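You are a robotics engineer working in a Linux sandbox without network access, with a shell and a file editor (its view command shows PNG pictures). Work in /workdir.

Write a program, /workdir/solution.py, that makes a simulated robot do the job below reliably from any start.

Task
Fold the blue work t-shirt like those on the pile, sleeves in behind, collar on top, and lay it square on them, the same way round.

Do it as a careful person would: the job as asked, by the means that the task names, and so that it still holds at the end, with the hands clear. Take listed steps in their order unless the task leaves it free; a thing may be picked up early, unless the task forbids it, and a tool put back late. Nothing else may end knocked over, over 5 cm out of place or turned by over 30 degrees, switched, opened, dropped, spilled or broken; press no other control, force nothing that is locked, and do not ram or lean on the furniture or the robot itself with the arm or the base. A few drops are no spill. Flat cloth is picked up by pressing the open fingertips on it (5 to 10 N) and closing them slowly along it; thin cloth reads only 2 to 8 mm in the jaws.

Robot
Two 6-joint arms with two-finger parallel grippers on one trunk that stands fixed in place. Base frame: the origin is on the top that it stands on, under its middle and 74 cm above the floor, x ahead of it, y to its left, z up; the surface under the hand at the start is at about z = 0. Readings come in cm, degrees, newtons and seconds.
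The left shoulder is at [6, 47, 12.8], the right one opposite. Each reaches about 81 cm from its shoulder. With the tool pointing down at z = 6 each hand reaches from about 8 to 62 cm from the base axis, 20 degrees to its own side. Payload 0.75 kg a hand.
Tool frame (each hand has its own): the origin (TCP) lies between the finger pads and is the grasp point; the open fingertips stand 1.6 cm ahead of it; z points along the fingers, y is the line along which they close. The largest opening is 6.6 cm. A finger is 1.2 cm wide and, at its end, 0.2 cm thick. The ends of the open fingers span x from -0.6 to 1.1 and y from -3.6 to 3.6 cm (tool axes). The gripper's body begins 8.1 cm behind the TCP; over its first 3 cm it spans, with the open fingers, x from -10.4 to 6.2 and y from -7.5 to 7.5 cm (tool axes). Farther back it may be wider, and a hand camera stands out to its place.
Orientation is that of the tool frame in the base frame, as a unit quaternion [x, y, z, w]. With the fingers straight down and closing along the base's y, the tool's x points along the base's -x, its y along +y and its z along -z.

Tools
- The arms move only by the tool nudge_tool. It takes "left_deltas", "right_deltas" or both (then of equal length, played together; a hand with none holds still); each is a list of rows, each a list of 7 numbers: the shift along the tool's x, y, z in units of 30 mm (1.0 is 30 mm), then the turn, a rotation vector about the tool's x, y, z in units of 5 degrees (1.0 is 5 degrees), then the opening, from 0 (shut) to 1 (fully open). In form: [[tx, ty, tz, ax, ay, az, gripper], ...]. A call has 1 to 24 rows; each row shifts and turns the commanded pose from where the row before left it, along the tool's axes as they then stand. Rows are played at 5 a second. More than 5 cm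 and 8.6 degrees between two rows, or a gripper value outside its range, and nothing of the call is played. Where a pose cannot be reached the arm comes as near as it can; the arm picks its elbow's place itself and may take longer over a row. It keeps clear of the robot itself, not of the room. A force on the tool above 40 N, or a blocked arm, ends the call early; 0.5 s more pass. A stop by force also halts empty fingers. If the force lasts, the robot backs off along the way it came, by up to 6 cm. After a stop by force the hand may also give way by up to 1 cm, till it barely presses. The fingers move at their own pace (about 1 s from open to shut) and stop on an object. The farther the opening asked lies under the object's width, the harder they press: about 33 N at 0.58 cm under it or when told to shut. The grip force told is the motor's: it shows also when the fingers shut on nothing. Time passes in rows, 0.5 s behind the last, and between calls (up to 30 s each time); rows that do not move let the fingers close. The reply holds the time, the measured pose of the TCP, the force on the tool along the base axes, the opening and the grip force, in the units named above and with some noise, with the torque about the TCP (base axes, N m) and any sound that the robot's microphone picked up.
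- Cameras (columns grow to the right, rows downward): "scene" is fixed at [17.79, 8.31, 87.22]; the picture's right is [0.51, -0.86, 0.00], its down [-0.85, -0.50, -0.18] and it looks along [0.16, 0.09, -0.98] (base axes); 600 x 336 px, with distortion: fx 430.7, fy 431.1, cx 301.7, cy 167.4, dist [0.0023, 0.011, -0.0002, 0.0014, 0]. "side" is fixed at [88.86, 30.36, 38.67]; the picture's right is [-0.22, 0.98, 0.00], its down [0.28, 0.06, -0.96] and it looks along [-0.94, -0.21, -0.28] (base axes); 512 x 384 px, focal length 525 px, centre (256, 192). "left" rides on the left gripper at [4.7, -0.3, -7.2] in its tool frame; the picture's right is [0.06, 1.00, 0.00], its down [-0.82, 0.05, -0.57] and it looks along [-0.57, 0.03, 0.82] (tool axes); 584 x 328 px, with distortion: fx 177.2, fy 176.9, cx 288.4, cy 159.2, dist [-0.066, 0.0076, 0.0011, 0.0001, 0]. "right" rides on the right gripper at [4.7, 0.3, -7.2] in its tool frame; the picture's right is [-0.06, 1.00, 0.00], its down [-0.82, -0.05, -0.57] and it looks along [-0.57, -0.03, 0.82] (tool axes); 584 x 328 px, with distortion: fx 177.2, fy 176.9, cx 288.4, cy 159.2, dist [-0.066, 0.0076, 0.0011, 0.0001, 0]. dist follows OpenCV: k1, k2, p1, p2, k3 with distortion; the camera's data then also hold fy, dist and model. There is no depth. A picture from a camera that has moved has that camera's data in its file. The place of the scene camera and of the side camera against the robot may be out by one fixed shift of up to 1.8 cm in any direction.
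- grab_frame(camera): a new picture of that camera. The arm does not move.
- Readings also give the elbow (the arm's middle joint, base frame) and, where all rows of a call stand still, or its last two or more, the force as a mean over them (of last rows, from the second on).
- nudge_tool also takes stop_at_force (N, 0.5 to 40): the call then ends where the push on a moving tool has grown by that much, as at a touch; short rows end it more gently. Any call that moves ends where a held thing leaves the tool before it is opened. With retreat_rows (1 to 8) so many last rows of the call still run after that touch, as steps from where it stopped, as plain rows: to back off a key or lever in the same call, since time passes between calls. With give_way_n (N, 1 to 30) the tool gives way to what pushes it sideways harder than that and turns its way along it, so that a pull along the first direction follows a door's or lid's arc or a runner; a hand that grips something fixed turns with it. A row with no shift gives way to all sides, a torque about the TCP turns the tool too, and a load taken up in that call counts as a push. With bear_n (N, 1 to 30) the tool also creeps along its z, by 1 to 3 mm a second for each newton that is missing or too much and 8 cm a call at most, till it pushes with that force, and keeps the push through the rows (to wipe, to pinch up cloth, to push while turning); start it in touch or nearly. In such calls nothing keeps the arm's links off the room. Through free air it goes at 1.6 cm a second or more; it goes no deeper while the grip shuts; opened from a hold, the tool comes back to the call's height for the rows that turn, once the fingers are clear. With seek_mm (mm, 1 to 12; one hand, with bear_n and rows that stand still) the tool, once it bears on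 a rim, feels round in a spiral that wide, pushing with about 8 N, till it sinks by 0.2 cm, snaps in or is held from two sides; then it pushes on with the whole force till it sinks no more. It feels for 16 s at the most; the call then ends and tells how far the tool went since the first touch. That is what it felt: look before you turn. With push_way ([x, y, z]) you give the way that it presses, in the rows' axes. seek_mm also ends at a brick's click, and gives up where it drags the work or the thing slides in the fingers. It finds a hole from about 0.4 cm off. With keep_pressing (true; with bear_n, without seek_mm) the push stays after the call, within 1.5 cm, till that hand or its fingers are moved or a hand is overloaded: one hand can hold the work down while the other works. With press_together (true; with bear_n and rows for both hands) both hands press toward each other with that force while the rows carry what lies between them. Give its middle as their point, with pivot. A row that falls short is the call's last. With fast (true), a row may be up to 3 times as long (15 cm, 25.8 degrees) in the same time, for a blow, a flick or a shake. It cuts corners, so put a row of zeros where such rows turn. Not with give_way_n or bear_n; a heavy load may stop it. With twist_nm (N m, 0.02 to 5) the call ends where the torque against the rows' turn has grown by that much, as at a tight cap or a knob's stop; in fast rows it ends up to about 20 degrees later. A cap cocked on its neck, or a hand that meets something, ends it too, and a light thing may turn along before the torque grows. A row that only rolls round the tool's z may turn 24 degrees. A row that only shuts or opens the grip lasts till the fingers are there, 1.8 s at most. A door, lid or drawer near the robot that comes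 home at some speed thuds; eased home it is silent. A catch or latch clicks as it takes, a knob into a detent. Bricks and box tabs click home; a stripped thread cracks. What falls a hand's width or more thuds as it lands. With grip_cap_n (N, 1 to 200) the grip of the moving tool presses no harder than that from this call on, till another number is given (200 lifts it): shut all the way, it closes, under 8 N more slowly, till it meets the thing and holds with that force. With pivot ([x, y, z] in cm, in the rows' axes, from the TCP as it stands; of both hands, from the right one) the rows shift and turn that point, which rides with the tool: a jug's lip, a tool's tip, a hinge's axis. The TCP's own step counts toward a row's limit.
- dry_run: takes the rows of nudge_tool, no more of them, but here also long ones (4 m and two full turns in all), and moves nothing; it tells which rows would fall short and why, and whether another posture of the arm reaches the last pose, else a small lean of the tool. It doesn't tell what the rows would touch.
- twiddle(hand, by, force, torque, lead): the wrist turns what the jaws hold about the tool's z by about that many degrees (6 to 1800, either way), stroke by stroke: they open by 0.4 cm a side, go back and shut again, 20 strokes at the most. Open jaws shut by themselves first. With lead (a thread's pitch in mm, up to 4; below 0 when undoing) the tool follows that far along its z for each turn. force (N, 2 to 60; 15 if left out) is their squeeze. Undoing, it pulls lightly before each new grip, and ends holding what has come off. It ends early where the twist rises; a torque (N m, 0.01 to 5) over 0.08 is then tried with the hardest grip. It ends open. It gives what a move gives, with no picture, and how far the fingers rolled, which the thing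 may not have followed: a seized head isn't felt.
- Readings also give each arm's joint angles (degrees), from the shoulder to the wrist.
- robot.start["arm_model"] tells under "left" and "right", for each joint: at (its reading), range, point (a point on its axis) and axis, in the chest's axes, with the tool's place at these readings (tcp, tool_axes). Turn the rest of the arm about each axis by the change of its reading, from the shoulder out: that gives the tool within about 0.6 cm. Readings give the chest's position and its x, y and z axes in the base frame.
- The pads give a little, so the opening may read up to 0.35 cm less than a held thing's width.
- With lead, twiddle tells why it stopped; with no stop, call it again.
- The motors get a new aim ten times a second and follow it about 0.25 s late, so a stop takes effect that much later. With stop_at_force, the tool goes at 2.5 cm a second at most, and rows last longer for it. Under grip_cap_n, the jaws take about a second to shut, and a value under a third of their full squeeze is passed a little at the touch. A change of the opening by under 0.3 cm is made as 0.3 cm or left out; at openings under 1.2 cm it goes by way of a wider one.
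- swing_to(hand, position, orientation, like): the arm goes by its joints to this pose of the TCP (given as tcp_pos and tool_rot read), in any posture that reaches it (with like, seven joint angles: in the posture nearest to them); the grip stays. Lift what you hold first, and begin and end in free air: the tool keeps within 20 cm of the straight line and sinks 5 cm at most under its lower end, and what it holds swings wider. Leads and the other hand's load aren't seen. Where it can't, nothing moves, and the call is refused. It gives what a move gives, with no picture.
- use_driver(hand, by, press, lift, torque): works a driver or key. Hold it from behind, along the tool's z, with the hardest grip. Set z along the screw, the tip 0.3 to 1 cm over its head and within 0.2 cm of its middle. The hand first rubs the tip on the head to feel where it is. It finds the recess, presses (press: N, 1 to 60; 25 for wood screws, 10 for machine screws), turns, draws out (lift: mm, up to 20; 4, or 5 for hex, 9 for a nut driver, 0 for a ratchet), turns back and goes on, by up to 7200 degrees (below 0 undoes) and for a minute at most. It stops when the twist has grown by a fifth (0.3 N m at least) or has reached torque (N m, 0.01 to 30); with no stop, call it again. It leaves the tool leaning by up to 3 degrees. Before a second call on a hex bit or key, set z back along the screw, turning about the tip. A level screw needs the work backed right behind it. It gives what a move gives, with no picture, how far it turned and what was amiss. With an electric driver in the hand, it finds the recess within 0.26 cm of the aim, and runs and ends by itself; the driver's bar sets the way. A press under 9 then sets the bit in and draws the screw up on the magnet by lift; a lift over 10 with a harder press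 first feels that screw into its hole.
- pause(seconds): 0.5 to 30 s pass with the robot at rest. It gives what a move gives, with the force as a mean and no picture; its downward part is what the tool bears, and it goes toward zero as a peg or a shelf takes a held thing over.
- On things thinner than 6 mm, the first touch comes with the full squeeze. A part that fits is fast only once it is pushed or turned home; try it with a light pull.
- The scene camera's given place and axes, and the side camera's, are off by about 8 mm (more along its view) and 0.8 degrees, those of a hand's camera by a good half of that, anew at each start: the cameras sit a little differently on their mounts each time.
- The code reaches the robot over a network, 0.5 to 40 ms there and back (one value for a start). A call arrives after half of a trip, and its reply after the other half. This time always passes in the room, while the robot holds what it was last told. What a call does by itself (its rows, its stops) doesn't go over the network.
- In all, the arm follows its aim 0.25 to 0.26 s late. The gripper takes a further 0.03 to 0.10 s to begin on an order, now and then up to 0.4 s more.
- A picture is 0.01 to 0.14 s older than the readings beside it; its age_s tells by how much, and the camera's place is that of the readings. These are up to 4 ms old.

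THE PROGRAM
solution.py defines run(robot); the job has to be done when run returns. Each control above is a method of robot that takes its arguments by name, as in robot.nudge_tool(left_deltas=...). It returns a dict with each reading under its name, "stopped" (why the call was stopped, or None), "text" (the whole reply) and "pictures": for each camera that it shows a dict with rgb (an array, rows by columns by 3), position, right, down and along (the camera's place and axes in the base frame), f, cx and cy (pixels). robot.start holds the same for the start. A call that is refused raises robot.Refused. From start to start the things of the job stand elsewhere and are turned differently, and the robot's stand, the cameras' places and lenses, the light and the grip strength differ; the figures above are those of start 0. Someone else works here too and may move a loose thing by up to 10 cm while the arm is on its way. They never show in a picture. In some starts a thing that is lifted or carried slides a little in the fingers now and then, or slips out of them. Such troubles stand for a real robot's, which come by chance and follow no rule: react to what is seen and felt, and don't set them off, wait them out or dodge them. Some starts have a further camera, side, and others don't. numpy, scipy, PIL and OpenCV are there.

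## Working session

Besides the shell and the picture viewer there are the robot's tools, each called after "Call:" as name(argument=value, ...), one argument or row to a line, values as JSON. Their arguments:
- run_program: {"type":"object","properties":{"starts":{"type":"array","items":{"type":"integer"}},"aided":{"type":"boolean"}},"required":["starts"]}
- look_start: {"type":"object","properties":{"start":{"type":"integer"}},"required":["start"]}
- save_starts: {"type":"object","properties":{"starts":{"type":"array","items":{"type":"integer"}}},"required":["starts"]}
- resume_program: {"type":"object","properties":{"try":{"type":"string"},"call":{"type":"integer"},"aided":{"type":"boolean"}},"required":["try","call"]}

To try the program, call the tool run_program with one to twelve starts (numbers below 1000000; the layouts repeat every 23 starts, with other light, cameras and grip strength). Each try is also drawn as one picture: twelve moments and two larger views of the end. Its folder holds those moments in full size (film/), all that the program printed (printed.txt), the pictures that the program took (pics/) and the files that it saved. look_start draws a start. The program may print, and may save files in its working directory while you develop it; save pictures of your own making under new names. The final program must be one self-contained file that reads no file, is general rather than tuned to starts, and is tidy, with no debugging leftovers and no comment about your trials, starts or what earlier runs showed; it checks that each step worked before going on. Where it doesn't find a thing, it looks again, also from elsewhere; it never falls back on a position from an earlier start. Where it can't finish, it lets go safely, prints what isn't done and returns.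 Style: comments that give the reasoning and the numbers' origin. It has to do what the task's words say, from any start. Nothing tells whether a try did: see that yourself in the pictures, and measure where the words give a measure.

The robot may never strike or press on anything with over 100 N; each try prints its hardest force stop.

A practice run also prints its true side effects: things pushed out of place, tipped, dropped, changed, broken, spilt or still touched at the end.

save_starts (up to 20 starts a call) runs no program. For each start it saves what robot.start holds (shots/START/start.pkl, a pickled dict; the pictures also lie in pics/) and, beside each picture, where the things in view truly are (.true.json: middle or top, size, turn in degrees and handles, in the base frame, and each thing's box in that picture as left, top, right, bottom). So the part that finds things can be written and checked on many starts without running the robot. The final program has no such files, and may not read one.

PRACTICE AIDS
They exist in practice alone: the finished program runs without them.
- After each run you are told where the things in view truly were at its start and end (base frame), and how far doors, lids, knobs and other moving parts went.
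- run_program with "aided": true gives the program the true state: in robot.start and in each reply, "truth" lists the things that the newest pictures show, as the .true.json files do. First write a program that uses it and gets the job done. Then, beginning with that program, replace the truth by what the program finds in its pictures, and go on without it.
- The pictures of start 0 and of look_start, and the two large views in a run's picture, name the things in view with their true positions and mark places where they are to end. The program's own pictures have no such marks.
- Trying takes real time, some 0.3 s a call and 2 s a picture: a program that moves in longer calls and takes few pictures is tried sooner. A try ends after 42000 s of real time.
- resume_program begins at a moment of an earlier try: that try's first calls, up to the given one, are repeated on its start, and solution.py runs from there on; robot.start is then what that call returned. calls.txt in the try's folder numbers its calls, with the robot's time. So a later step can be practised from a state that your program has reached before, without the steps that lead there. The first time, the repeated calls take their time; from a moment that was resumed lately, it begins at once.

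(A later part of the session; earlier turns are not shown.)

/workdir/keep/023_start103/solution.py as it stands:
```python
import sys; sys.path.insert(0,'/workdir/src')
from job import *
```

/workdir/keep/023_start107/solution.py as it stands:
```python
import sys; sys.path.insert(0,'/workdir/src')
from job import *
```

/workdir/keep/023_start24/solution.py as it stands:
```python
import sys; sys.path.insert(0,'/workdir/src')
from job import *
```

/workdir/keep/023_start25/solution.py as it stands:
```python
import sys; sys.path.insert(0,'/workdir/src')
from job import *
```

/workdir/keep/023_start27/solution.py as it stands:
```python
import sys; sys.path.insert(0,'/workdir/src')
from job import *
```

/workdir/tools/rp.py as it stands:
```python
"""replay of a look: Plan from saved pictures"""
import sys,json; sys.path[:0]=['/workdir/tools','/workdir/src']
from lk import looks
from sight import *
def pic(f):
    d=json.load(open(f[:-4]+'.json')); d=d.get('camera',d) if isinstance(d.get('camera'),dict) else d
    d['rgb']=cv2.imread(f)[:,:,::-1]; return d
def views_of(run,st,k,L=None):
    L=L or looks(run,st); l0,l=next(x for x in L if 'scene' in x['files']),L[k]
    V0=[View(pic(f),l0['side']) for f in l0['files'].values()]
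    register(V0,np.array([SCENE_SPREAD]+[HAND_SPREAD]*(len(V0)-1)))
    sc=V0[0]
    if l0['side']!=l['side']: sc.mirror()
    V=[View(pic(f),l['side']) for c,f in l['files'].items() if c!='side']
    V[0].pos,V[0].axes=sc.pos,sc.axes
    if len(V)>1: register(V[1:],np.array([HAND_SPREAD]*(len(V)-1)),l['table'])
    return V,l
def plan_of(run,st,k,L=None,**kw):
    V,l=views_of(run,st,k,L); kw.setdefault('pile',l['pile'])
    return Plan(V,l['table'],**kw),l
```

View /workdir/out/a.png

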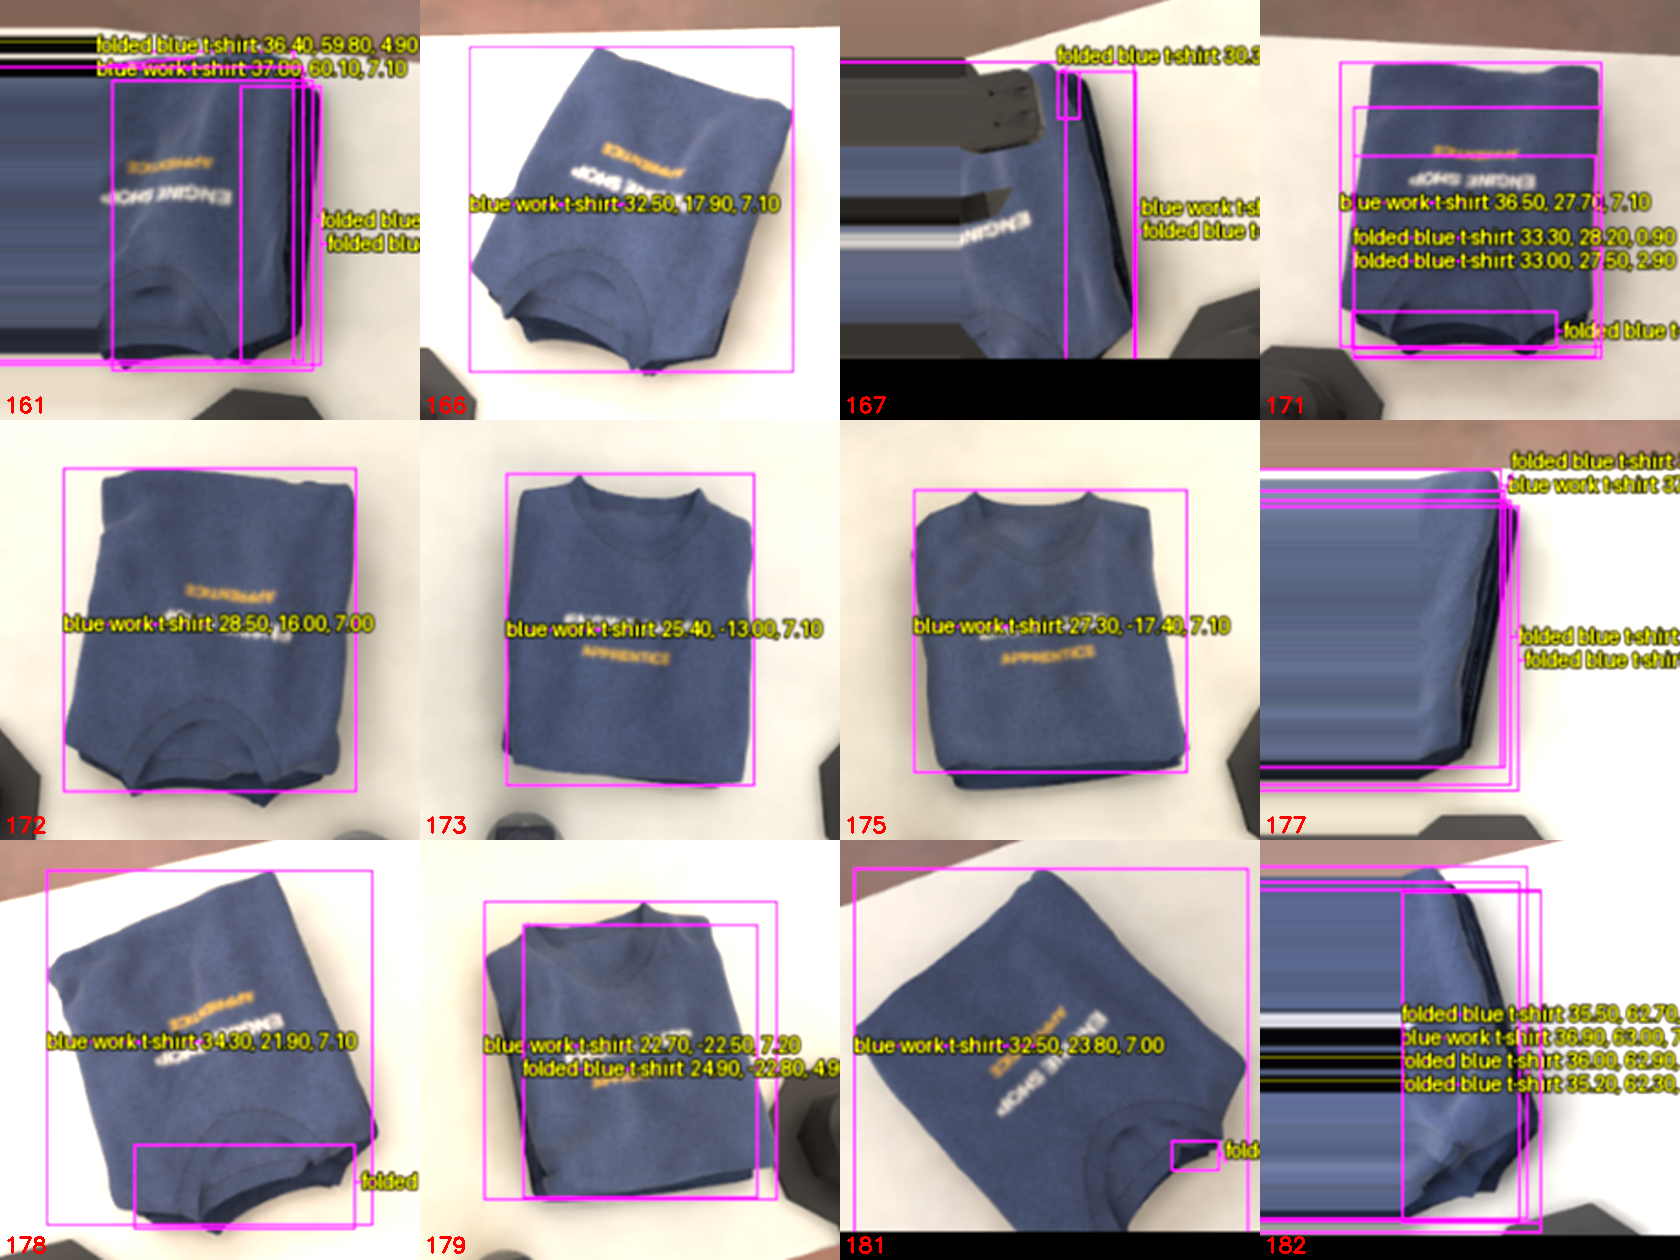

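```bash
cd /workdir && cmp solution.py final/new.py && wc -l solution.py && ls runs | tail -15 && ls tools && df -h /workdir | tail -1
```

```text
1713 solution.py
029_start134
029_start137
029_start153
030_start161
030_start166
030_start167
030_start171
030_start172
030_start173
030_start175
030_start177
030_start178
030_start179
030_start181
030_start182
both.sh
build.py
cl.py
cl2.py
cmp.py
col.py
col2.py
ear.py
ed.py
ev.py
fc.py
fe.py
fitpush.py
geo.py
hd.py
heaps.py
hg.py
hm.py
lay.py
lg.py
lk.py
lobes.py
m1.py
m2.py
m3.py
mk.sh
mk_lobes.py
mock.py
mock2.py
mock3.py
nk.py
nt.py
off.py
ov.py
ov2.py
ov3.py
pe.py
ps.py
pst.py
pz.py
replay.py
rp.py
sh.py
sk.py
slab.py
sm.py
st.py
syn.py
syn2.py
t_back.py
t_ink.py
t_lobe.py
t_pile.py
t_r.py
t_reg.py
t_tip.py
tl.py
tsh.py
uf.py
unused.py
vk.py
vs.py
vw.py
wr.py
wr2.py
/dev/vda        252G  5.5G   76G   7% /
```

View /workdir/runs/030_start182/film.png

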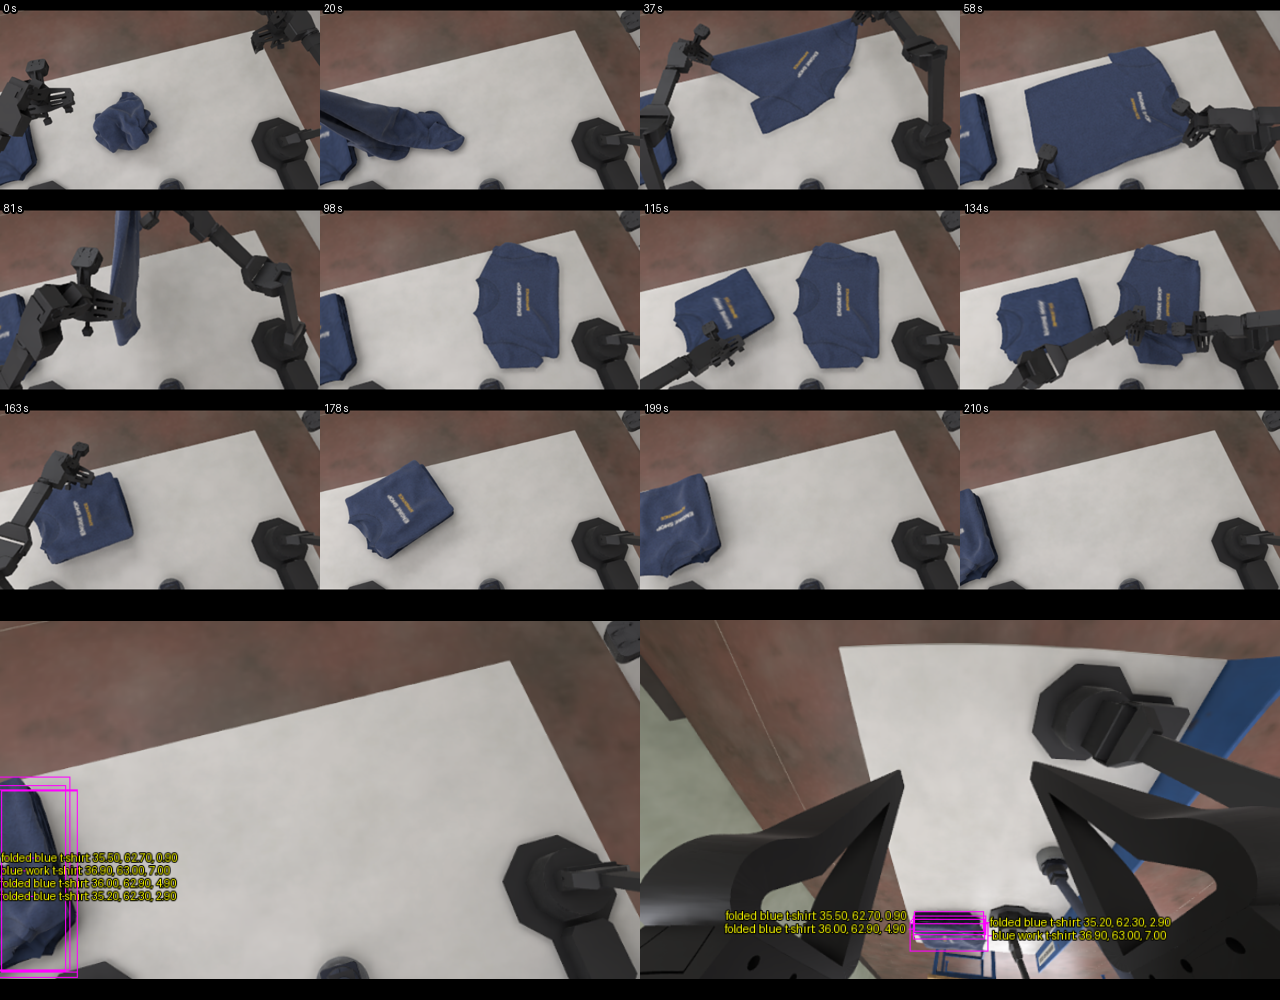

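```bash
cd /workdir && sed -n 1,420p solution.py
```

```text
"""Fold the blue t-shirt like those on the pile and lay it square on them.

Each step is checked in pictures or by the opening of the jaws, and begun again if it has not worked:

1. Measure the table and the pile. Push the pile aside if the open shirt needs its room.
2. Regrasp the heap until the shirt hangs by one side, and lay it out flat with its chest up.
3. Lift it by both side seams, so that its lower half falls behind, and lay it down doubled.
4. Push the pile to where both hands reach over it.
5. Lift the doubled shirt along the line of its near side fold, so that this sleeve falls behind. Lower it on the
   pile going out and back: the far sleeve lands first, and the chest comes to lie over both sleeves.
6. Pat it flat and inspect it. Fold it anew if it is not neat; else push the pile back to where it stood.

Lengths are in cm and angles in degrees. A pose on the table is (x, y, turn). On a shirt, u runs across from its
middle line and v down from the tips of its collar; the shirt's pose is that of u = v = 0, called its neck, and at
turn 0 the collar points to +y. "Near" and "far" are as seen from the robot.

The robot is symmetric, so every move is written for one side only. P is the hand at +y and N the one at -y, and
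the whole frame can be mirrored in y at any time, which swaps the two.
"""
import copy

import cv2
import numpy as np
from scipy import ndimage
from scipy.optimize import least_squares
from scipy.spatial import cKDTree
from scipy.spatial.transform import Rotation


class Stopped(Exception):
    """A step has not gone as planned."""


# ----------------------------------------------------------------------------------------------- plane geometry

# Maps of the table cover all that the arms reach. 4 cells to the cm is about what the scene camera resolves.
PX = 4.
MAP_X, MAP_Y = (-26., 82.), (-100., 100.)
GRID = np.stack(np.meshgrid(np.arange(*MAP_X, 1 / PX), np.arange(*MAP_Y, 1 / PX), indexing='ij'), -1)
SIDES = np.array([[1., 0], [-1, 0], [0, 1], [0, -1]])


def unit(v):
    v = np.asarray(v, float)
    return v / np.maximum(np.linalg.norm(v, axis=-1, keepdims=True), 1e-9)


def heading(degrees):
    return np.stack([np.cos(np.radians(degrees)), np.sin(np.radians(degrees))], -1)


def angle(v):
    return float(np.degrees(np.arctan2(v[1], v[0])))


def wrap(degrees, period=360):
    return (degrees + period / 2) % period - period / 2


def turned(p, degrees):
    cos, sin = heading(degrees)
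    return np.asarray(p, float) @ np.array([[cos, sin], [-sin, cos]])


def placed(pose, p):
    return turned(p, pose[2]) + pose[:2]


def local(pose, p):
    return turned(np.asarray(p, float) - pose[:2], -pose[2])


def spot(pose, u, v):
    return placed(pose, [u, -v])


def pose_at(pose, u, v):
    return np.r_[spot(pose, u, v), pose[2]]


def shirt_axes(pose, p):
    """u and v of points on the table."""
    return np.moveaxis(local(pose, p) * [1, -1], -1, 0)


def mirrored(pose):
    return np.array([pose[0], -pose[1], wrap(180 - pose[2])])


def misfit(pose, goal, slack):
    """The largest of the three errors, each as a share of what is allowed."""
    return np.abs(wrap(pose - goal) / slack).max(-1)


def cell(p):
    return (np.asarray(p, float)[..., :2] - [MAP_X[0], MAP_Y[0]]) * PX


def sample(image, p, order=0):
    return ndimage.map_coordinates(image, np.moveaxis(cell(p), -1, 0), order=order, mode='constant')


def blurred(image, scale):
    return cv2.GaussianBlur(image.astype(np.float32), (0, 0), scale * PX)


def filled(polygon):
    mask = np.zeros(GRID.shape[:2], np.uint8)
    cv2.fillPoly(mask, [np.round(cell(polygon)[:, ::-1] * 16).astype(np.int32)], 1, shift=4)
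    return mask > 0


def signed_distance(mask):
    """Distance from the mask's edge, negative inside."""
    inside, outside = (cv2.distanceTransform(m.astype(np.uint8), cv2.DIST_L2, 5) for m in (mask, ~mask))
    return blurred(np.where(mask, .5 - inside, outside - .5) / PX, .25)


def mode(values, width):
    """Middle and count of the fullest window of this width."""
    values = np.sort(values)
    counts = np.searchsorted(values, values + width) - np.arange(len(values))
    first = counts.argmax()
    return float(np.median(values[first:first + counts[first]])), int(counts[first])


# ------------------------------------------------------------------------------------------------------ cameras

UNSEEN, TABLE, CLOTH, BEYOND = range(4)

# The arms stand on octagonal plates under the shoulders, 10.2 cm from middle to side as measured in pictures. They
# belong to the robot, so they tie the cameras to its frame. A motor's box hides the rear side of each.
PLATES = np.array([[6., 47.], [6., -47.]])
PLATE_HALF = 10.2
PLATE_SIDES = heading(np.arange(-135., 136, 45))

# A table that carries both arms and the shirt has no edge nearer than this ahead, behind, left and right.
LEAST_TABLE = 44., 0., 40., 40.

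# How far a camera may be off its given pose, as three turns and three shifts. By the robot's description the scene
# camera is out by 0.8 degrees and up to 1.8 cm, and a hand's by 2 to 6 degrees and some millimetres.
SCENE_SPREAD = np.array([.7, .7, .7, 1.2, 1.2, 1.6])
HAND_SPREAD = np.array([3., 3., 3., .6, .6, .6])


class View:
    """One picture, its pixels sorted by colour, and its camera's pose in the mirrored frame."""

    def __init__(self, picture, side):
        flip = np.array([1., side, 1.])
        self.pos = np.array(picture['position'], float) * flip
        self.axes = np.array([picture[k] for k in ('right', 'down', 'along')], float) * flip
        self.focal = np.array([picture['f'], picture.get('fy', picture['f'])])
        self.centre = np.array([picture['cx'], picture['cy']])
        self.dist = np.array(picture.get('dist', np.zeros(5)), float)

        # The table is the brightest thing in front of the robot. Taking it for white removes exposure and colour
        # cast. The 3 levels that are added keep the colour ratios of black pixels calm.
        rgb = cv2.GaussianBlur(np.asarray(picture['rgb'], np.float32), (0, 0), .7) + 3
        (x0, y0), (x1, y1) = cell([[5, -45], [48, 45]]).astype(int)
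        patch = self.read(rgb, GRID[x0:x1:4, y0:y1:4], 0).reshape(-1, 3)
        patch = patch[patch.min(1) > 0]
        light = patch.sum(1)
        self.rgb = rgb / np.median(patch[light >= .8 * np.percentile(light, 95)], 0)

        # Ratios to red do not change in shade. The limits lie between the colours in the room: the floor is reddish,
        # the cloth blue, the painted rail a greener blue, the table bright and the robot dark without colour.
        smooth = cv2.GaussianBlur(self.rgb, (0, 0), .8)
        blue, green = np.log(smooth[..., 2] / smooth[..., 0]), np.log(smooth[..., 1] / smooth[..., 0])
        light = self.rgb.mean(2)
        self.label = np.full(light.shape, UNSEEN, np.uint8)
        self.label[(blue < -.17) & (light > .15)] = BEYOND
        self.label[blue > .22] = CLOTH
        self.label[(blue > .22) & (green > .5)] = BEYOND
        self.label[(light > .64) & (np.abs(blue) < .17)] = TABLE
        self.trace_table()

    def trace_table(self):
        """Finds where the bare table ends, to a part of a pixel, and what lies next to it there."""
        soft = cv2.GaussianBlur((self.label == TABLE).astype(np.float32), (0, 0), 1.2)
        gx, gy = (cv2.Sobel(soft, cv2.CV_32F, *order, scale=1 / 8) for order in ((1, 0), (0, 1)))
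        inside = (soft > .5).astype(np.uint8)
        rim = inside > cv2.erode(inside, np.ones((3, 3), np.uint8))
        rim[:4], rim[-4:], rim[:, :4], rim[:, -4:] = 0, 0, 0, 0
        rows, columns = np.nonzero(rim & (np.hypot(gx, gy) > .15))
        if not len(rows):
            raise Stopped('a camera does not see the table')
        slope = np.c_[gx[rows, columns], gy[rows, columns]]
        out = -unit(slope)
        to_edge = (soft[rows, columns] - .5) / np.maximum(np.linalg.norm(slope, axis=1), .1)
        px = np.c_[columns, rows] + out * to_edge[:, None]
        self.rim, self.rim_along, self.rim_out = (self.rays(px + step) for step in (0, out[:, ::-1] * [1, -1], out))
        # 3.5 pixels out the colours are no longer mixed by the blur.
        self.next_to = ndimage.map_coordinates(self.label, (px + 3.5 * out).T[::-1], order=0, mode='nearest')

    def mirror(self):
        self.pos, self.axes = self.pos * [1, -1, 1], self.axes * [1, -1, 1]

    def read(self, image, p, z):
        """What an image of this view holds at points of the plane at height z; 0 outside the picture."""
        q = (np.concatenate([p[..., :2], np.full_like(p[..., :1], z)], -1) - self.pos) @ self.axes.T
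        xy = q[..., :2] / np.maximum(q[..., 2:], 1e-3)
        r2 = (xy * xy).sum(-1, keepdims=True)
        px = xy * (1 + self.dist[0] * r2 + self.dist[1] * r2 * r2) * self.focal + self.centre
        return cv2.remap(image, np.where(r2 < 6, px, -99).astype(np.float32), None, cv2.INTER_LINEAR)

    def rays(self, px):
        matrix = np.array([[self.focal[0], 0, self.centre[0]], [0, self.focal[1], self.centre[1]], [0, 0, 1]])
        xy = cv2.undistortPoints(px.reshape(-1, 1, 2).astype(float), matrix, self.dist).reshape(-1, 2)
        return np.c_[xy, np.ones(len(xy))]

    def corrected(self, error):
        return self.pos + error[3:], self.axes @ Rotation.from_rotvec(np.radians(error[:3])).as_matrix().T

    def ground(self, rays, z, error=np.zeros(6)):
        """Where rays meet the plane at height z, with the camera's pose corrected by this error."""
        pos, axes = self.corrected(error)
        ways = rays @ axes
        return pos[:2] + ways[:, :2] * ((pos[2] - z) / np.maximum(-ways[:, 2], .05))[:, None]

    def border(self, z, error):
        """The rim of the bare table as points and outward normals."""
        points, along, out = (self.ground(rays, z, error) for rays in (self.rim, self.rim_along, self.rim_out))
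        normals = unit(along - points)[:, ::-1] * [1, -1]
        return points, normals * np.sign(((out - points) * normals).sum(1))[:, None]


def landmarks(view, error, gate, table):
    """The plates' sides and the table's edges in one view, no more than gate off where they are expected.

    Each is (rays, normal, offset along the normal, number of the table's edge or None, weight).
    """
    points, normals = view.border(.2, error)
    # Flatter rays than about 30 degrees make too much of a small tilt.
    steep = np.linalg.norm(points - view.pos[:2], axis=1) < 1.7 * view.pos[2]
    found = []
    for centre in PLATES:
        for normal in PLATE_SIDES:
            out, along = (points - centre) @ normal, (points - centre) @ [normal[1], -normal[0]]
            ok = steep & (view.next_to == UNSEEN) & (normals @ normal < -.95)
            ok &= (np.abs(along) < 3.2 + gate) & (np.abs(out - PLATE_HALF) < gate)
            if ok.sum() >= 4:
                middle, count = mode(out[ok], 1.)
                ok &= np.abs(out - middle) < .6
                found.append((view.rim[ok], normal, centre @ normal + PLATE_HALF, None, min(1, count / 15)))
    for edge, normal in enumerate(SIDES):
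        out = points @ normal
        ok = steep & (view.next_to == BEYOND) & (normals @ normal > .96) & (out > LEAST_TABLE[edge])
        if table is not None:
            ok &= np.abs(out - table[edge]) < 2 * gate
        middle, count = mode(out[ok], gate) if ok.any() else (0, 0)
        if count >= 25:
            found.append((view.rim[ok & (np.abs(out - middle) < gate)], normal, middle, edge, 1.5))
    return [(rays[::max(1, len(rays) // 25)], *rest) for rays, *rest in found]


def register(views, spreads, known_table=None):
    """Corrects the views' poses by the plates and the table's edges, and gives the edges' distances along SIDES.

    The given poses alone would misplace a grasp by some cm. An edge that is not in view comes out as nan.
    """
    errors, table = np.zeros((len(views), 6)), known_table
    # The gate narrows from what an uncorrected view may be off to a few pixels.
    for gate in 6., 4., 2.5, 1.2, .7:
        found = [(i, *mark) for i, view in enumerate(views) for mark in landmarks(view, errors[i], gate, known_table)]
        if known_table is None:
            seen = [[offset for *_, offset, edge, _ in found if edge == k] for k in range(4)]
            table = np.array([np.median(offsets) if offsets else np.nan for offsets in seen])

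        def residuals(guess):
            """Each line counts as one measurement that is good to 0.15 cm, less than a pixel."""
            tried, edges = guess[:-4].reshape(-1, 6), guess[-4:]
            misses = [(views[i].ground(rays, .2, tried[i]) @ normal - (offset if edge is None else edges[edge]))
                      * weight / .15 / np.sqrt(len(rays)) for i, rays, normal, offset, edge, weight in found]
            firmness = .01 if known_table is None else 20
            return np.concatenate(misses + [(tried / spreads).ravel(), (edges - np.nan_to_num(table)) * firmness])

        best = least_squares(residuals, np.r_[errors.ravel(), np.nan_to_num(table)], loss='soft_l1', max_nfev=8).x
        errors = best[:-4].reshape(-1, 6)
        if known_table is None:
            table = np.where(np.isnan(table), np.nan, best[-4:])
    for view, error in zip(views, errors):
        view.pos, view.axes = view.corrected(error)
    return table


def edges_of(table):
    """The table's edges, with those that were out of view taken to be out of reach too."""
    return np.nan_to_num(table, nan=99)


# ----------------------------------------------------------------------------------------- the cloth on the table

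class Outline:
    """A symmetric outline, given by (u, v) corners of one half, as points 1 cm apart with outward normals."""

    def __init__(self, half):
        half = np.array(half, float) * [1, -1]
        self.corners = np.r_[half, half[::-1] * [-1, 1]]
        points, normals = [], []
        for a, b in zip(self.corners, np.roll(self.corners, -1, 0)):
            count = int(round(np.linalg.norm(b - a)))
            points += [a + (b - a) * (k + .5) / count for k in range(count)]
            normals += [unit(b - a)[::-1] * [-1, 1]] * count
        self.points, self.normals = np.array(points), np.array(normals)


# The sizes of this kind of shirt, measured in pictures of it lying open and of the folded ones.
LENGTH, HALF_BODY = 65., 23.5
FOLDED_LENGTH, HALF_FOLDED = 35.4, 14.
COLLAR = [(0, 1.8), (4, 1.4), (7.3, 0), (8.8, 1.6)]
SHIRT = Outline(COLLAR + [(20.3, 6), (36.5, 17), (28, 28.5), (23.7, 25.5), (HALF_BODY, LENGTH)])
U, V = SHIRT.points[:, 0], -SHIRT.points[:, 1]
# The middle of the white line of print on the chest. A yellow line stands below it; the back is blank.
PRINT_U, PRINT_V = -.5, 18.4

# The pile's pose is that of its middle. It is three shirts of 2 cm.
PILE = Outline(np.array(COLLAR + [(HALF_FOLDED, 4.2), (13.2, FOLDED_LENGTH)]) - [0, FOLDED_LENGTH / 2])
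PILE_TOP = 5.9
# The map of the distance from the pile's outline is drawn with the pile at this place, well inside the grid.
PILE_DRAWN_AT = np.array([25, 0])
PILE_DISTANCE = signed_distance(filled(PILE.corners + PILE_DRAWN_AT))


def from_pile(pose, p):
    cells = cell(local(pose, p) + PILE_DRAWN_AT)
    return ndimage.map_coordinates(PILE_DISTANCE, np.moveaxis(cells, -1, 0), order=1, mode='nearest')


class Plan:
    """The cloth at height z, seen from above and merged from several views.

    A pile that is given is left out, with all that it hides. With solid, a place is cloth only if no view sees
    past it, which keeps raised or hanging cloth from smearing over the table.
    """

    def __init__(self, views, table, z=.4, pile=None, solid=False):
        vote, weight, lowest = (np.zeros(GRID.shape[:2], np.float32) for _ in range(3))
        colour = np.zeros((*GRID.shape[:2], 3), np.float32)
        for view in views:
            # Cloth votes for, table and floor against; where the robot is in the way a view has no say.
            says = view.read(cv2.GaussianBlur(np.float32([0, -1, 1, -1])[view.label], (0, 0), .7), GRID, z)
            eye, height = view.pos[:2], view.pos[2]
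            if pile is not None:
                rim = placed(pile, PILE.corners * 1.1)
                hidden = np.r_[rim, eye + (rim - eye) * height / (height - PILE_TOP - 1)]
                says[filled(cv2.convexHull(hidden.astype(np.float32))[:, 0])] = 0
            # Pixels to the cm, cubed, so that the sharpest view of a place all but decides.
            sharp = (view.focal[0] * height / (((GRID - eye)**2).sum(-1) + height**2))**3
            vote, weight, lowest = vote + says * sharp, weight + np.abs(says) * sharp, np.minimum(lowest, says)
            colour += view.read(view.rgb, GRID, z) * (np.abs(says) * sharp)[..., None]
        self.rgb = colour / (weight + 1e-6).astype(np.float32)[..., None]

        # Only the table in front counts, without the camera's mast at the origin: there are blue things beyond.
        far, _, left, right = edges_of(table) - .7
        x, y = GRID[..., 0], GRID[..., 1]
        self.known = (x < min(far, 70)) & (x > 1.5) & (y < left) & (y > -right) & (np.hypot(x, y) > 5) & (weight > .3)
        cloth = self.known & (vote > 0)
        if solid:
            cloth &= lowest > -.5
        # The print leaves holes, and specks under 15 square cm or far smaller than the largest piece are no shirt.
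        square = np.ones((3, 3), np.uint8)
        cloth = ndimage.binary_fill_holes(cv2.morphologyEx(cloth.astype(np.uint8), cv2.MORPH_OPEN, square))
        parts = ndimage.label(cloth)[0]
        sizes = np.bincount(parts.ravel(), minlength=2)[1:] / PX**2
        self.cloth = np.isin(parts, 1 + np.flatnonzero(sizes > max(15, .15 * sizes.max())))
        self.known |= self.cloth
        self.area = self.cloth.sum() / PX**2
        self.evidence = np.where(self.cloth, 1., np.where(self.known, -1., 0.)).astype(np.float32)

        # What is hidden is taken to be like the nearest place in view, so that an arm's edge is no edge of the cloth.
        nearest = ndimage.distance_transform_edt(~self.known, return_distances=False, return_indices=True)
        self.distance = signed_distance(self.cloth[tuple(nearest)]).clip(-99, 99)
        self.slope = np.gradient(blurred(self.distance, .5), 1 / PX)
        self.trusted = cv2.erode(self.known.astype(np.uint8), square)

    def covers(self, p, margin):
        return sample(self.distance, [p])[0] < -margin

    def search(self, points, normals, turns, anchor=None, inner=None):
        """The pose, to 1 cm, at which there is cloth just inside these points of an outline and none just outside.

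        anchor = (point of the outline, where it should be, slack) draws the pose; inner points must be cloth too.
        """
        step, reach = int(PX), int(np.linalg.norm(points, axis=1).max()) + 5
        evidence, grid = blurred(self.evidence, .5)[::step, ::step], GRID[::step, ::step]
        probes = [(points + offset * normals, -np.sign(offset) / 4 / len(points)) for offset in (-3, -1.2, 1.2, 3)]
        if inner is not None:
            probes.append((inner, 1 / len(inner)))
        best = -np.inf, None
        for turn in turns:
            kernel = np.zeros((2 * reach + 1,) * 2, np.float32)
            for probe, weight in probes:
                np.add.at(kernel, tuple(np.round(turned(probe, turn) + reach).astype(int).T), weight)
            score = cv2.filter2D(evidence, -1, kernel, borderType=cv2.BORDER_CONSTANT)
            if anchor is not None:
                point, at, slack = anchor
                score -= .1 * (np.linalg.norm(grid + turned(point, turn) - at, axis=-1) / slack)**2
            i = np.unravel_index(score.argmax(), score.shape)
            if score[i] > best[0]:
                best = score[i], np.r_[grid[i], turn]
        return best[1]

    def fit(self, points, normals, pose, weights=1.):
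        """Refines the pose of an outline; also gives the share of its points in view within 1 cm of the cloth's edge.

        The gate narrows so that a flap that lies otherwise drops out of the fit. At least 60 % count as in view, so
        that a mostly hidden outline does not pass for a good one.
        """
        pose, weights = np.array(pose, float), np.ones(len(points)) * weights
        middle = np.average(points, 0, weights)
        for gate in 3, 3, 2, 2, 1.5, 1, 1, .7, .7, .7:
            p, n, pivot = placed(pose, points), turned(normals, pose[2]), placed(pose, middle)
            miss, seen = sample(self.distance, p, 1), sample(self.trusted, p) * weights
            facing = (np.stack([sample(g, p, 1) for g in self.slope], -1) * n).sum(1) > .6
            w = seen * facing / (1 + (miss / gate)**2)**2
            arm = p - pivot
            jacobian = np.c_[n, np.radians(arm[:, 0] * n[:, 1] - arm[:, 1] * n[:, 0])]
            damped = jacobian.T @ (jacobian * w[:, None]) + np.diag([.5, .5, .02])
            move = np.linalg.solve(damped, -jacobian.T @ (w * miss))
```

Call:
run_program(
  starts=[162,163,164,165,168,169,170,174,176,180,183,184],
)

```text
start 162: the program ran to its end; ended at 756 s after 397 calls; force stops 0; side effects: none; picture: runs/031_start162/film.png
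truly, at the start (base frame, cm): blue work t-shirt middle [34.8, -17.4, 4.4], its own corners (two of the hem, then the upper outer ends) [[36.8, -24.1, 0.1], [34.0, -3.2, 0.8], [40.3, -11.4, 0.1], [39.7, -15.3, 0.1]], the middle of its top edge [41.3, -9.6, 0.1], 14% lying open; folded blue t-shirt middle [33.1, 23.7, 4.9], turned 82.0 degrees; folded blue t-shirt middle [31.9, 23.9, 2.9], turned 84.0 degrees; folded blue t-shirt middle [32.6, 24.4, 0.9], turned 81.0 degrees
truly, at the end (base frame, cm): blue work t-shirt middle [34.2, 22.1, 7.2], its own corners (two of the hem, then the upper outer ends) [[19.7, 21.4, 6.0], [23.4, 27.5, 6.0], [30.6, 17.5, 6.0], [26.1, 23.1, 6.8]], the middle of its top edge [17.2, 26.9, 6.1], 28% lying open; folded blue t-shirt middle [32.3, 21.9, 4.9], turned 75.0 degrees
Beginning again after 309 s: the cross fold is out of place
Beginning again after 501 s: the shirt is not square with the one below

start 163: the program ran to its end; ended at 530 s after 283 calls; force stops 1, the hardest at 55 N; side effects: none; picture: runs/031_start163/film.png
truly, at the start (base frame, cm): blue work t-shirt middle [21.3, 22.8, 4.4], its own corners (two of the hem, then the upper outer ends) [[23.9, 29.3, 0.1], [13.4, 11.1, 0.9], [13.3, 21.4, 0.1], [16.2, 24.1, 0.1]], the middle of its top edge [11.5, 20.5, 0.1], 14% lying open; folded blue t-shirt middle [30.1, -15.1, 4.9], turned -106.0 degrees; folded blue t-shirt middle [31.2, -14.7, 2.9], turned -105.0 degrees; folded blue t-shirt middle [30.5, -14.8, 0.9], turned -108.0 degrees
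truly, at the end (base frame, cm): blue work t-shirt middle [26.7, -13.0, 7.2], its own corners (two of the hem, then the upper outer ends) [[38.8, -15.3, 6.1], [36.4, -20.4, 6.2], [31.6, -16.8, 6.3], [29.7, -18.4, 6.0]], the middle of its top edge [45.2, -18.6, 6.1], 30% lying open
Beginning again after 192 s: the shirt sticks out over the pile
A push on the pile broke off: stopped in row 4 (right hand): the force on the tool passed its limit at 55 N (the readings are from after the stop); the commanded pose is now the measured one

start 164: the program ran to its end; ended at 199 s after 113 calls; force stops 0; side effects: none; picture: runs/031_start164/film.png
truly, at the start (base frame, cm): blue work t-shirt middle [23.5, 16.2, 4.4], its own corners (two of the hem, then the upper outer ends) [[25.0, 23.0, 0.1], [17.5, 3.4, 0.9], [15.8, 13.5, 0.1], [18.2, 16.6, 0.1]], the middle of its top edge [14.2, 12.4, 0.1], 14% lying open; folded blue t-shirt middle [31.0, -23.1, 4.9], turned -101.0 degrees; folded blue t-shirt middle [32.1, -23.2, 2.9], turned -100.0 degrees; folded blue t-shirt middle [31.4, -23.4, 0.9], turned -102.0 degrees
truly, at the end (base frame, cm): blue work t-shirt middle [31.1, -22.7, 7.1], its own corners (two of the hem, then the upper outer ends) [[47.3, -19.4, 6.0], [40.4, -31.7, 6.0], [33.8, -36.0, 8.3], [38.1, -27.2, 6.0]], the middle of its top edge [48.9, -25.7, 6.1], 30% lying open; folded blue t-shirt middle [32.3, -22.2, 4.9], turned -100.0 degrees

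start 165: the program ran to its end; ended at 1362 s after 682 calls; force stops 0; side effects: none; picture: runs/031_start165/film.png
truly, at the start (base frame, cm): blue work t-shirt middle [40.3, 4.9, 4.4], its own corners (two of the hem, then the upper outer ends) [[41.0, -2.0, 0.1], [41.9, 18.9, 0.8], [46.7, 9.9, 0.1], [45.4, 6.1, 0.1]], the middle of its top edge [48.0, 11.4, 0.1], 14% lying open
truly, at the end (base frame, cm): blue work t-shirt middle [38.1, 53.0, 7.0], its own corners (two of the hem, then the upper outer ends) [[25.1, 47.4, 6.0], [24.0, 59.5, 6.5], [35.9, 50.8, 6.0], [30.3, 54.1, 7.1]], the middle of its top edge [20.7, 51.2, 6.0], 30% lying open; folded blue t-shirt middle [37.6, 53.5, 4.9], turned 96.0 degrees; folded blue t-shirt middle [35.3, 52.0, 2.9], turned 96.0 degrees; folded blue t-shirt middle [35.8, 52.3, 0.9], turned 96.0 degrees
Beginning again after 179 s: the pinch is empty
Beginning again after 650 s: the shirt is not square with the one below
Beginning again after 898 s: the shirt is not square with the one below
Beginning again after 1012 s: stopped in row 8 (left hand): the held thing left the tool; the commanded pose is now the measured one

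start 168: the program ran to its end; ended at 1255 s after 624 calls; force stops 0; side effects: none; picture: runs/031_start168/film.png
truly, at the start (base frame, cm): blue work t-shirt middle [35.7, -14.6, 4.4], its own corners (two of the hem, then the upper outer ends) [[37.1, -21.4, 0.1], [35.9, -0.4, 0.8], [41.6, -9.0, 0.1], [40.7, -12.8, 0.1]], the middle of its top edge [42.7, -7.3, 0.1], 14% lying open; folded blue t-shirt middle [35.5, 34.5, 4.9], turned 102.0 degrees; folded blue t-shirt middle [34.7, 33.7, 2.9], turned 103.0 degrees; folded blue t-shirt middle [35.1, 34.1, 0.9], turned 100.0 degrees
truly, at the end (base frame, cm): blue work t-shirt middle [36.9, 32.1, 7.1], its own corners (two of the hem, then the upper outer ends) [[26.2, 27.6, 6.3], [22.3, 42.3, 6.6], [30.5, 30.6, 6.0], [33.3, 29.8, 7.0]], the middle of its top edge [19.0, 31.8, 6.2], 30% lying open; folded blue t-shirt middle [34.3, 33.1, 4.9], turned 90.0 degrees; folded blue t-shirt middle [33.9, 32.6, 2.9], turned 91.0 degrees; folded blue t-shirt middle [34.2, 32.9, 0.9], turned 89.0 degrees
Beginning again after 269 s: the shirt is not square with the one below
Beginning again after 777 s: the pinch is empty

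start 169: the program ran to its end; ended at 419 s after 230 calls; force stops 1, the hardest at 40 N; side effects: none; picture: runs/031_start169/film.png
truly, at the start (base frame, cm): blue work t-shirt middle [28.5, -20.9, 4.4], its own corners (two of the hem, then the upper outer ends) [[26.8, -27.7, 0.1], [34.8, -8.3, 0.9], [36.2, -18.4, 0.1], [33.8, -21.5, 0.1]], the middle of its top edge [37.9, -17.4, 0.1], 14% lying open; folded blue t-shirt middle [28.7, 15.9, 4.9], turned 82.0 degrees; folded blue t-shirt middle [27.5, 16.1, 2.9], turned 83.0 degrees; folded blue t-shirt middle [28.2, 16.6, 0.9], turned 81.0 degrees
truly, at the end (base frame, cm): blue work t-shirt middle [31.7, 15.7, 7.1], its own corners (two of the hem, then the upper outer ends) [[18.1, 13.3, 6.9], [17.9, 24.1, 6.3], [29.6, 13.2, 6.0], [26.9, 16.1, 6.3]], the middle of its top edge [13.6, 20.3, 6.1], 29% lying open
Beginning again after 181 s: stopped in row 3 (left hand): the held thing left the tool; the commanded pose is now the measured one
A push on the pile broke off: stopped in row 5 (left hand): the force on the tool passed its limit at 40 N (the readings are from after the stop); the commanded pose is now the measured one

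start 170: the program ran to its end; ended at 628 s after 318 calls; force stops 0; side effects: none; picture: runs/031_start170/film.png
truly, at the start (base frame, cm): blue work t-shirt middle [36.6, -12.4, 4.4], its own corners (two of the hem, then the upper outer ends) [[37.0, -19.4, 0.1], [39.0, 1.5, 0.8], [43.3, -7.8, 0.1], [41.8, -11.5, 0.1]], the middle of its top edge [44.7, -6.3, 0.1], 14% lying open; folded blue t-shirt middle [30.0, 20.6, 4.9], turned 73.0 degrees; folded blue t-shirt middle [28.9, 20.1, 2.9], turned 74.0 degrees; folded blue t-shirt middle [29.7, 20.3, 0.9], turned 72.0 degrees
truly, at the end (base frame, cm): blue work t-shirt middle [34.1, 19.2, 7.1], its own corners (two of the hem, then the upper outer ends) [[19.0, 19.9, 6.0], [23.6, 27.0, 6.0], [29.7, 15.2, 6.0], [27.4, 20.0, 6.1]], the middle of its top edge [17.0, 24.4, 6.1], 28% lying open
Beginning again after 297 s: the shirt is not square with the one below

start 174: the program ran to its end; ended at 788 s after 407 calls; force stops 0; side effects: none; picture: runs/031_start174/film.png
truly, at the start (base frame, cm): blue work t-shirt middle [40.6, -16.0, 4.4], its own corners (two of the hem, then the upper outer ends) [[41.9, -22.9, 0.1], [41.3, -1.9, 0.9], [46.7, -10.6, 0.1], [45.7, -14.4, 0.1]], the middle of its top edge [47.8, -8.9, 0.1], 14% lying open; folded blue t-shirt middle [34.8, 21.8, 4.9], turned 102.0 degrees; folded blue t-shirt middle [34.1, 21.0, 2.9], turned 103.0 degrees; folded blue t-shirt middle [34.4, 21.5, 0.9], turned 101.0 degrees
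truly, at the end (base frame, cm): blue work t-shirt middle [37.8, 19.7, 7.1], its own corners (two of the hem, then the upper outer ends) [[25.0, 13.1, 6.0], [23.5, 22.5, 6.0], [33.5, 15.6, 6.0], [33.1, 21.1, 6.3]], the middle of its top edge [18.9, 18.0, 6.1], 29% lying open
Beginning again after 268 s: the shirt is not square with the one below
Beginning again after 355 s: the shirt has slipped out
Beginning again after 400 s: stopped in row 4 (right hand): the held thing left the tool; the commanded pose is now the measured one
Beginning again after 449 s: stopped in row 1 (left hand): the held thing left the tool; the commanded pose is now the measured one

start 176: the program ran to its end; ended at 1149 s after 588 calls; force stops 1, the hardest at 40 N; side effects: none; picture: runs/031_start176/film.png
truly, at the start (base frame, cm): blue work t-shirt middle [36.2, -24.2, 4.4], its own corners (two of the hem, then the upper outer ends) [[37.8, -31.0, 0.1], [36.1, -10.0, 0.8], [42.0, -18.5, 0.1], [41.2, -22.3, 0.1]], the middle of its top edge [43.0, -16.8, 0.1], 14% lying open; folded blue t-shirt middle [30.6, 16.7, 4.9], turned 99.0 degrees; folded blue t-shirt middle [29.7, 15.5, 2.9], turned 100.0 degrees; folded blue t-shirt middle [30.1, 15.9, 0.9], turned 97.0 degrees
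truly, at the end (base frame, cm): blue work t-shirt middle [33.6, 17.3, 7.3], its own corners (two of the hem, then the upper outer ends) [[22.3, 12.4, 6.2], [19.9, 22.4, 6.1], [29.9, 14.3, 6.0], [26.8, 16.7, 6.3]], the middle of its top edge [17.4, 16.7, 6.3], 27% lying open
Beginning again after 297 s: the shirt is not square with the one below
Beginning again after 846 s: the shirt is not square with the one below
A push on the pile broke off: stopped in row 10 (left hand): the force on the tool passed its limit at 40 N (the readings are from after the stop); the commanded pose is now the measured one

start 180: the program ran to its end; ended at 300 s after 150 calls; force stops 0; side effects: none; picture: runs/031_start180/film.png
truly, at the start (base frame, cm): blue work t-shirt middle [23.8, 19.5, 4.4], its own corners (two of the hem, then the upper outer ends) [[27.2, 25.6, 0.1], [14.3, 9.0, 0.8], [15.7, 19.2, 0.1], [18.9, 21.5, 0.1]], the middle of its top edge [13.8, 18.6, 0.1], 14% lying open; folded blue t-shirt middle [27.6, -17.6, 4.9], turned -92.0 degrees; folded blue t-shirt middle [28.9, -17.0, 2.9], turned -91.0 degrees; folded blue t-shirt middle [28.3, -18.0, 0.9], turned -93.0 degrees
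truly, at the end (base frame, cm): blue work t-shirt middle [26.1, -17.6, 7.3], its own corners (two of the hem, then the upper outer ends) [[32.5, -19.8, 6.0], [38.7, -23.5, 7.3], [28.9, -18.7, 7.3], [32.4, -17.6, 6.0]], the middle of its top edge [45.1, -14.7, 6.1], 30% lying open
Beginning again after 107 s: stopped in row 1 (right hand): the held thing left the tool; the commanded pose is now the measured one

start 183: the program ran to its end; ended at 229 s after 119 calls; force stops 0; side effects: none; picture: runs/031_start183/film.png
truly, at the start (base frame, cm): blue work t-shirt middle [34.6, -17.4, 4.4], its own corners (two of the hem, then the upper outer ends) [[36.5, -24.1, 0.1], [33.6, -3.2, 0.8], [40.0, -11.3, 0.1], [39.4, -15.2, 0.1]], the middle of its top edge [40.9, -9.5, 0.1], 14% lying open; folded blue t-shirt middle [33.9, 20.2, 4.9], turned 77.0 degrees; folded blue t-shirt middle [32.7, 20.1, 2.9], turned 78.0 degrees; folded blue t-shirt middle [33.4, 20.3, 0.9], turned 76.0 degrees
truly, at the end (base frame, cm): blue work t-shirt middle [35.8, 18.3, 7.0], its own corners (two of the hem, then the upper outer ends) [[22.1, 19.3, 6.2], [23.4, 30.6, 6.0], [32.1, 16.8, 6.5], [29.7, 18.4, 6.5]], the middle of its top edge [18.5, 23.4, 6.1], 30% lying open

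start 184: the program ran to its end; ended at 518 s after 269 calls; force stops 0; side effects: none; picture: runs/031_start184/film.png
truly, at the start (base frame, cm): blue work t-shirt middle [41.1, 7.1, 4.4], its own corners (two of the hem, then the upper outer ends) [[38.7, 0.5, 0.1], [48.7, 19.0, 0.8], [49.0, 8.7, 0.1], [46.2, 5.9, 0.1]], the middle of its top edge [50.9, 9.6, 0.1], 14% lying open; folded blue t-shirt middle [36.7, 60.7, 4.9], turned 93.0 degrees; folded blue t-shirt middle [35.7, 59.5, 2.9], turned 94.0 degrees; folded blue t-shirt middle [36.2, 60.4, 0.9], turned 92.0 degrees
truly, at the end (base frame, cm): blue work t-shirt middle [37.5, 58.5, 6.8], its own corners (two of the hem, then the upper outer ends) [[22.2, 52.7, 6.3], [21.6, 62.8, 6.0], [36.2, 55.8, 6.0], [27.1, 52.0, 6.1]], the middle of its top edge [20.3, 58.6, 6.7], 30% lying open; folded blue t-shirt middle [36.8, 59.5, 4.9], turned 94.0 degrees; folded blue t-shirt middle [35.5, 58.2, 2.9], turned 95.0 degrees; folded blue t-shirt middle [36.0, 58.8, 0.9], turned 93.0 degrees
```

```bash
cd /workdir && ls runs/031_start162 && for d in runs/031_*; do echo $d $(ls $d/pics 2>/dev/null | wc -l) $(ls $d/film 2>/dev/null| wc -l); done; mkdir -p keep && cp -r runs/031_* keep/ ; cat tools/fe.py; cat tools/slab.py | head -60
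```

```text
calls.txt
film
film.png
pics
printed.txt
solution.py
runs/031_start162 266 12
runs/031_start163 216 12
runs/031_start164 98 12
runs/031_start165 420 12
runs/031_start168 362 12
runs/031_start169 164 12
runs/031_start170 218 12
runs/031_start174 270 12
runs/031_start176 352 12
runs/031_start180 112 12
runs/031_start183 96 12
runs/031_start184 158 12
import sys,glob,cv2,numpy as np
ims=[]
for d in sorted(glob.glob(f'/workdir/runs/{sys.argv[1]}_start*')):
    f=cv2.imread(d+'/film.png'); h,w=f.shape[:2]
    big=f[600:,:w//2]; small=f[400:600,3*w//4:]
    m=(big[...,0]>200)&(big[...,2]>200)&(big[...,1]<80); y,x=np.nonzero(m)
    cx,cy=((x.min()+x.max())//2,(y.min()+y.max())//2) if len(x) else (160,200)
    c=cv2.getRectSubPix(big,(230,230),(float(cx),float(cy)))
    c=np.clip(cv2.resize(c,(420,420),interpolation=cv2.INTER_CUBIC)*1.5,0,255).astype(np.uint8)
    cv2.putText(c,d.split('start')[-1],(4,412),0,.7,(0,0,255),2); ims.append(c)
while len(ims)%4: ims.append(ims[0]*0)
cv2.imwrite('/workdir/out/a.png',np.vstack([np.hstack(ims[i:i+4]) for i in range(0,len(ims),4)]))
import sys; sys.path[:0]=['/workdir/tools','/workdir/src']
from rp import *
from vw import sheet
g=np.stack(np.meshgrid(np.arange(22,-22,-.1),np.arange(-18,18,.1),indexing='ij')[::-1],-1)
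ims=[]
for st in (24,25,27,37,39,40,41,103):
    L=looks('023',st)
    k=[i for i,l in enumerate(L) if l['tag']=='ready'][0]
    V,l=views_of('023',st,k,L); t=l['truth'].get('slab2',l['truth'].get('slab2.0'))
    if t is None: continue
    pose=np.r_[t['centre'][:2],t['yaw']]
    if l['side']<0: pose=mirrored(pose)
    for v in V[:2]:
        im=v.read(v.rgb,placed(pose,g),5.8); im=np.clip(im*500,0,255).astype(np.uint8)[:,:,::-1].copy()
        cv2.rectangle(im,(180-143,220-186),(180+143,220+186),(0,0,255),1); cv2.putText(im,str(st),(3,14),0,.5,(0,0,255),1); ims.append(im)
sheet(ims[:12],6,'/workdir/out/a.png')
```

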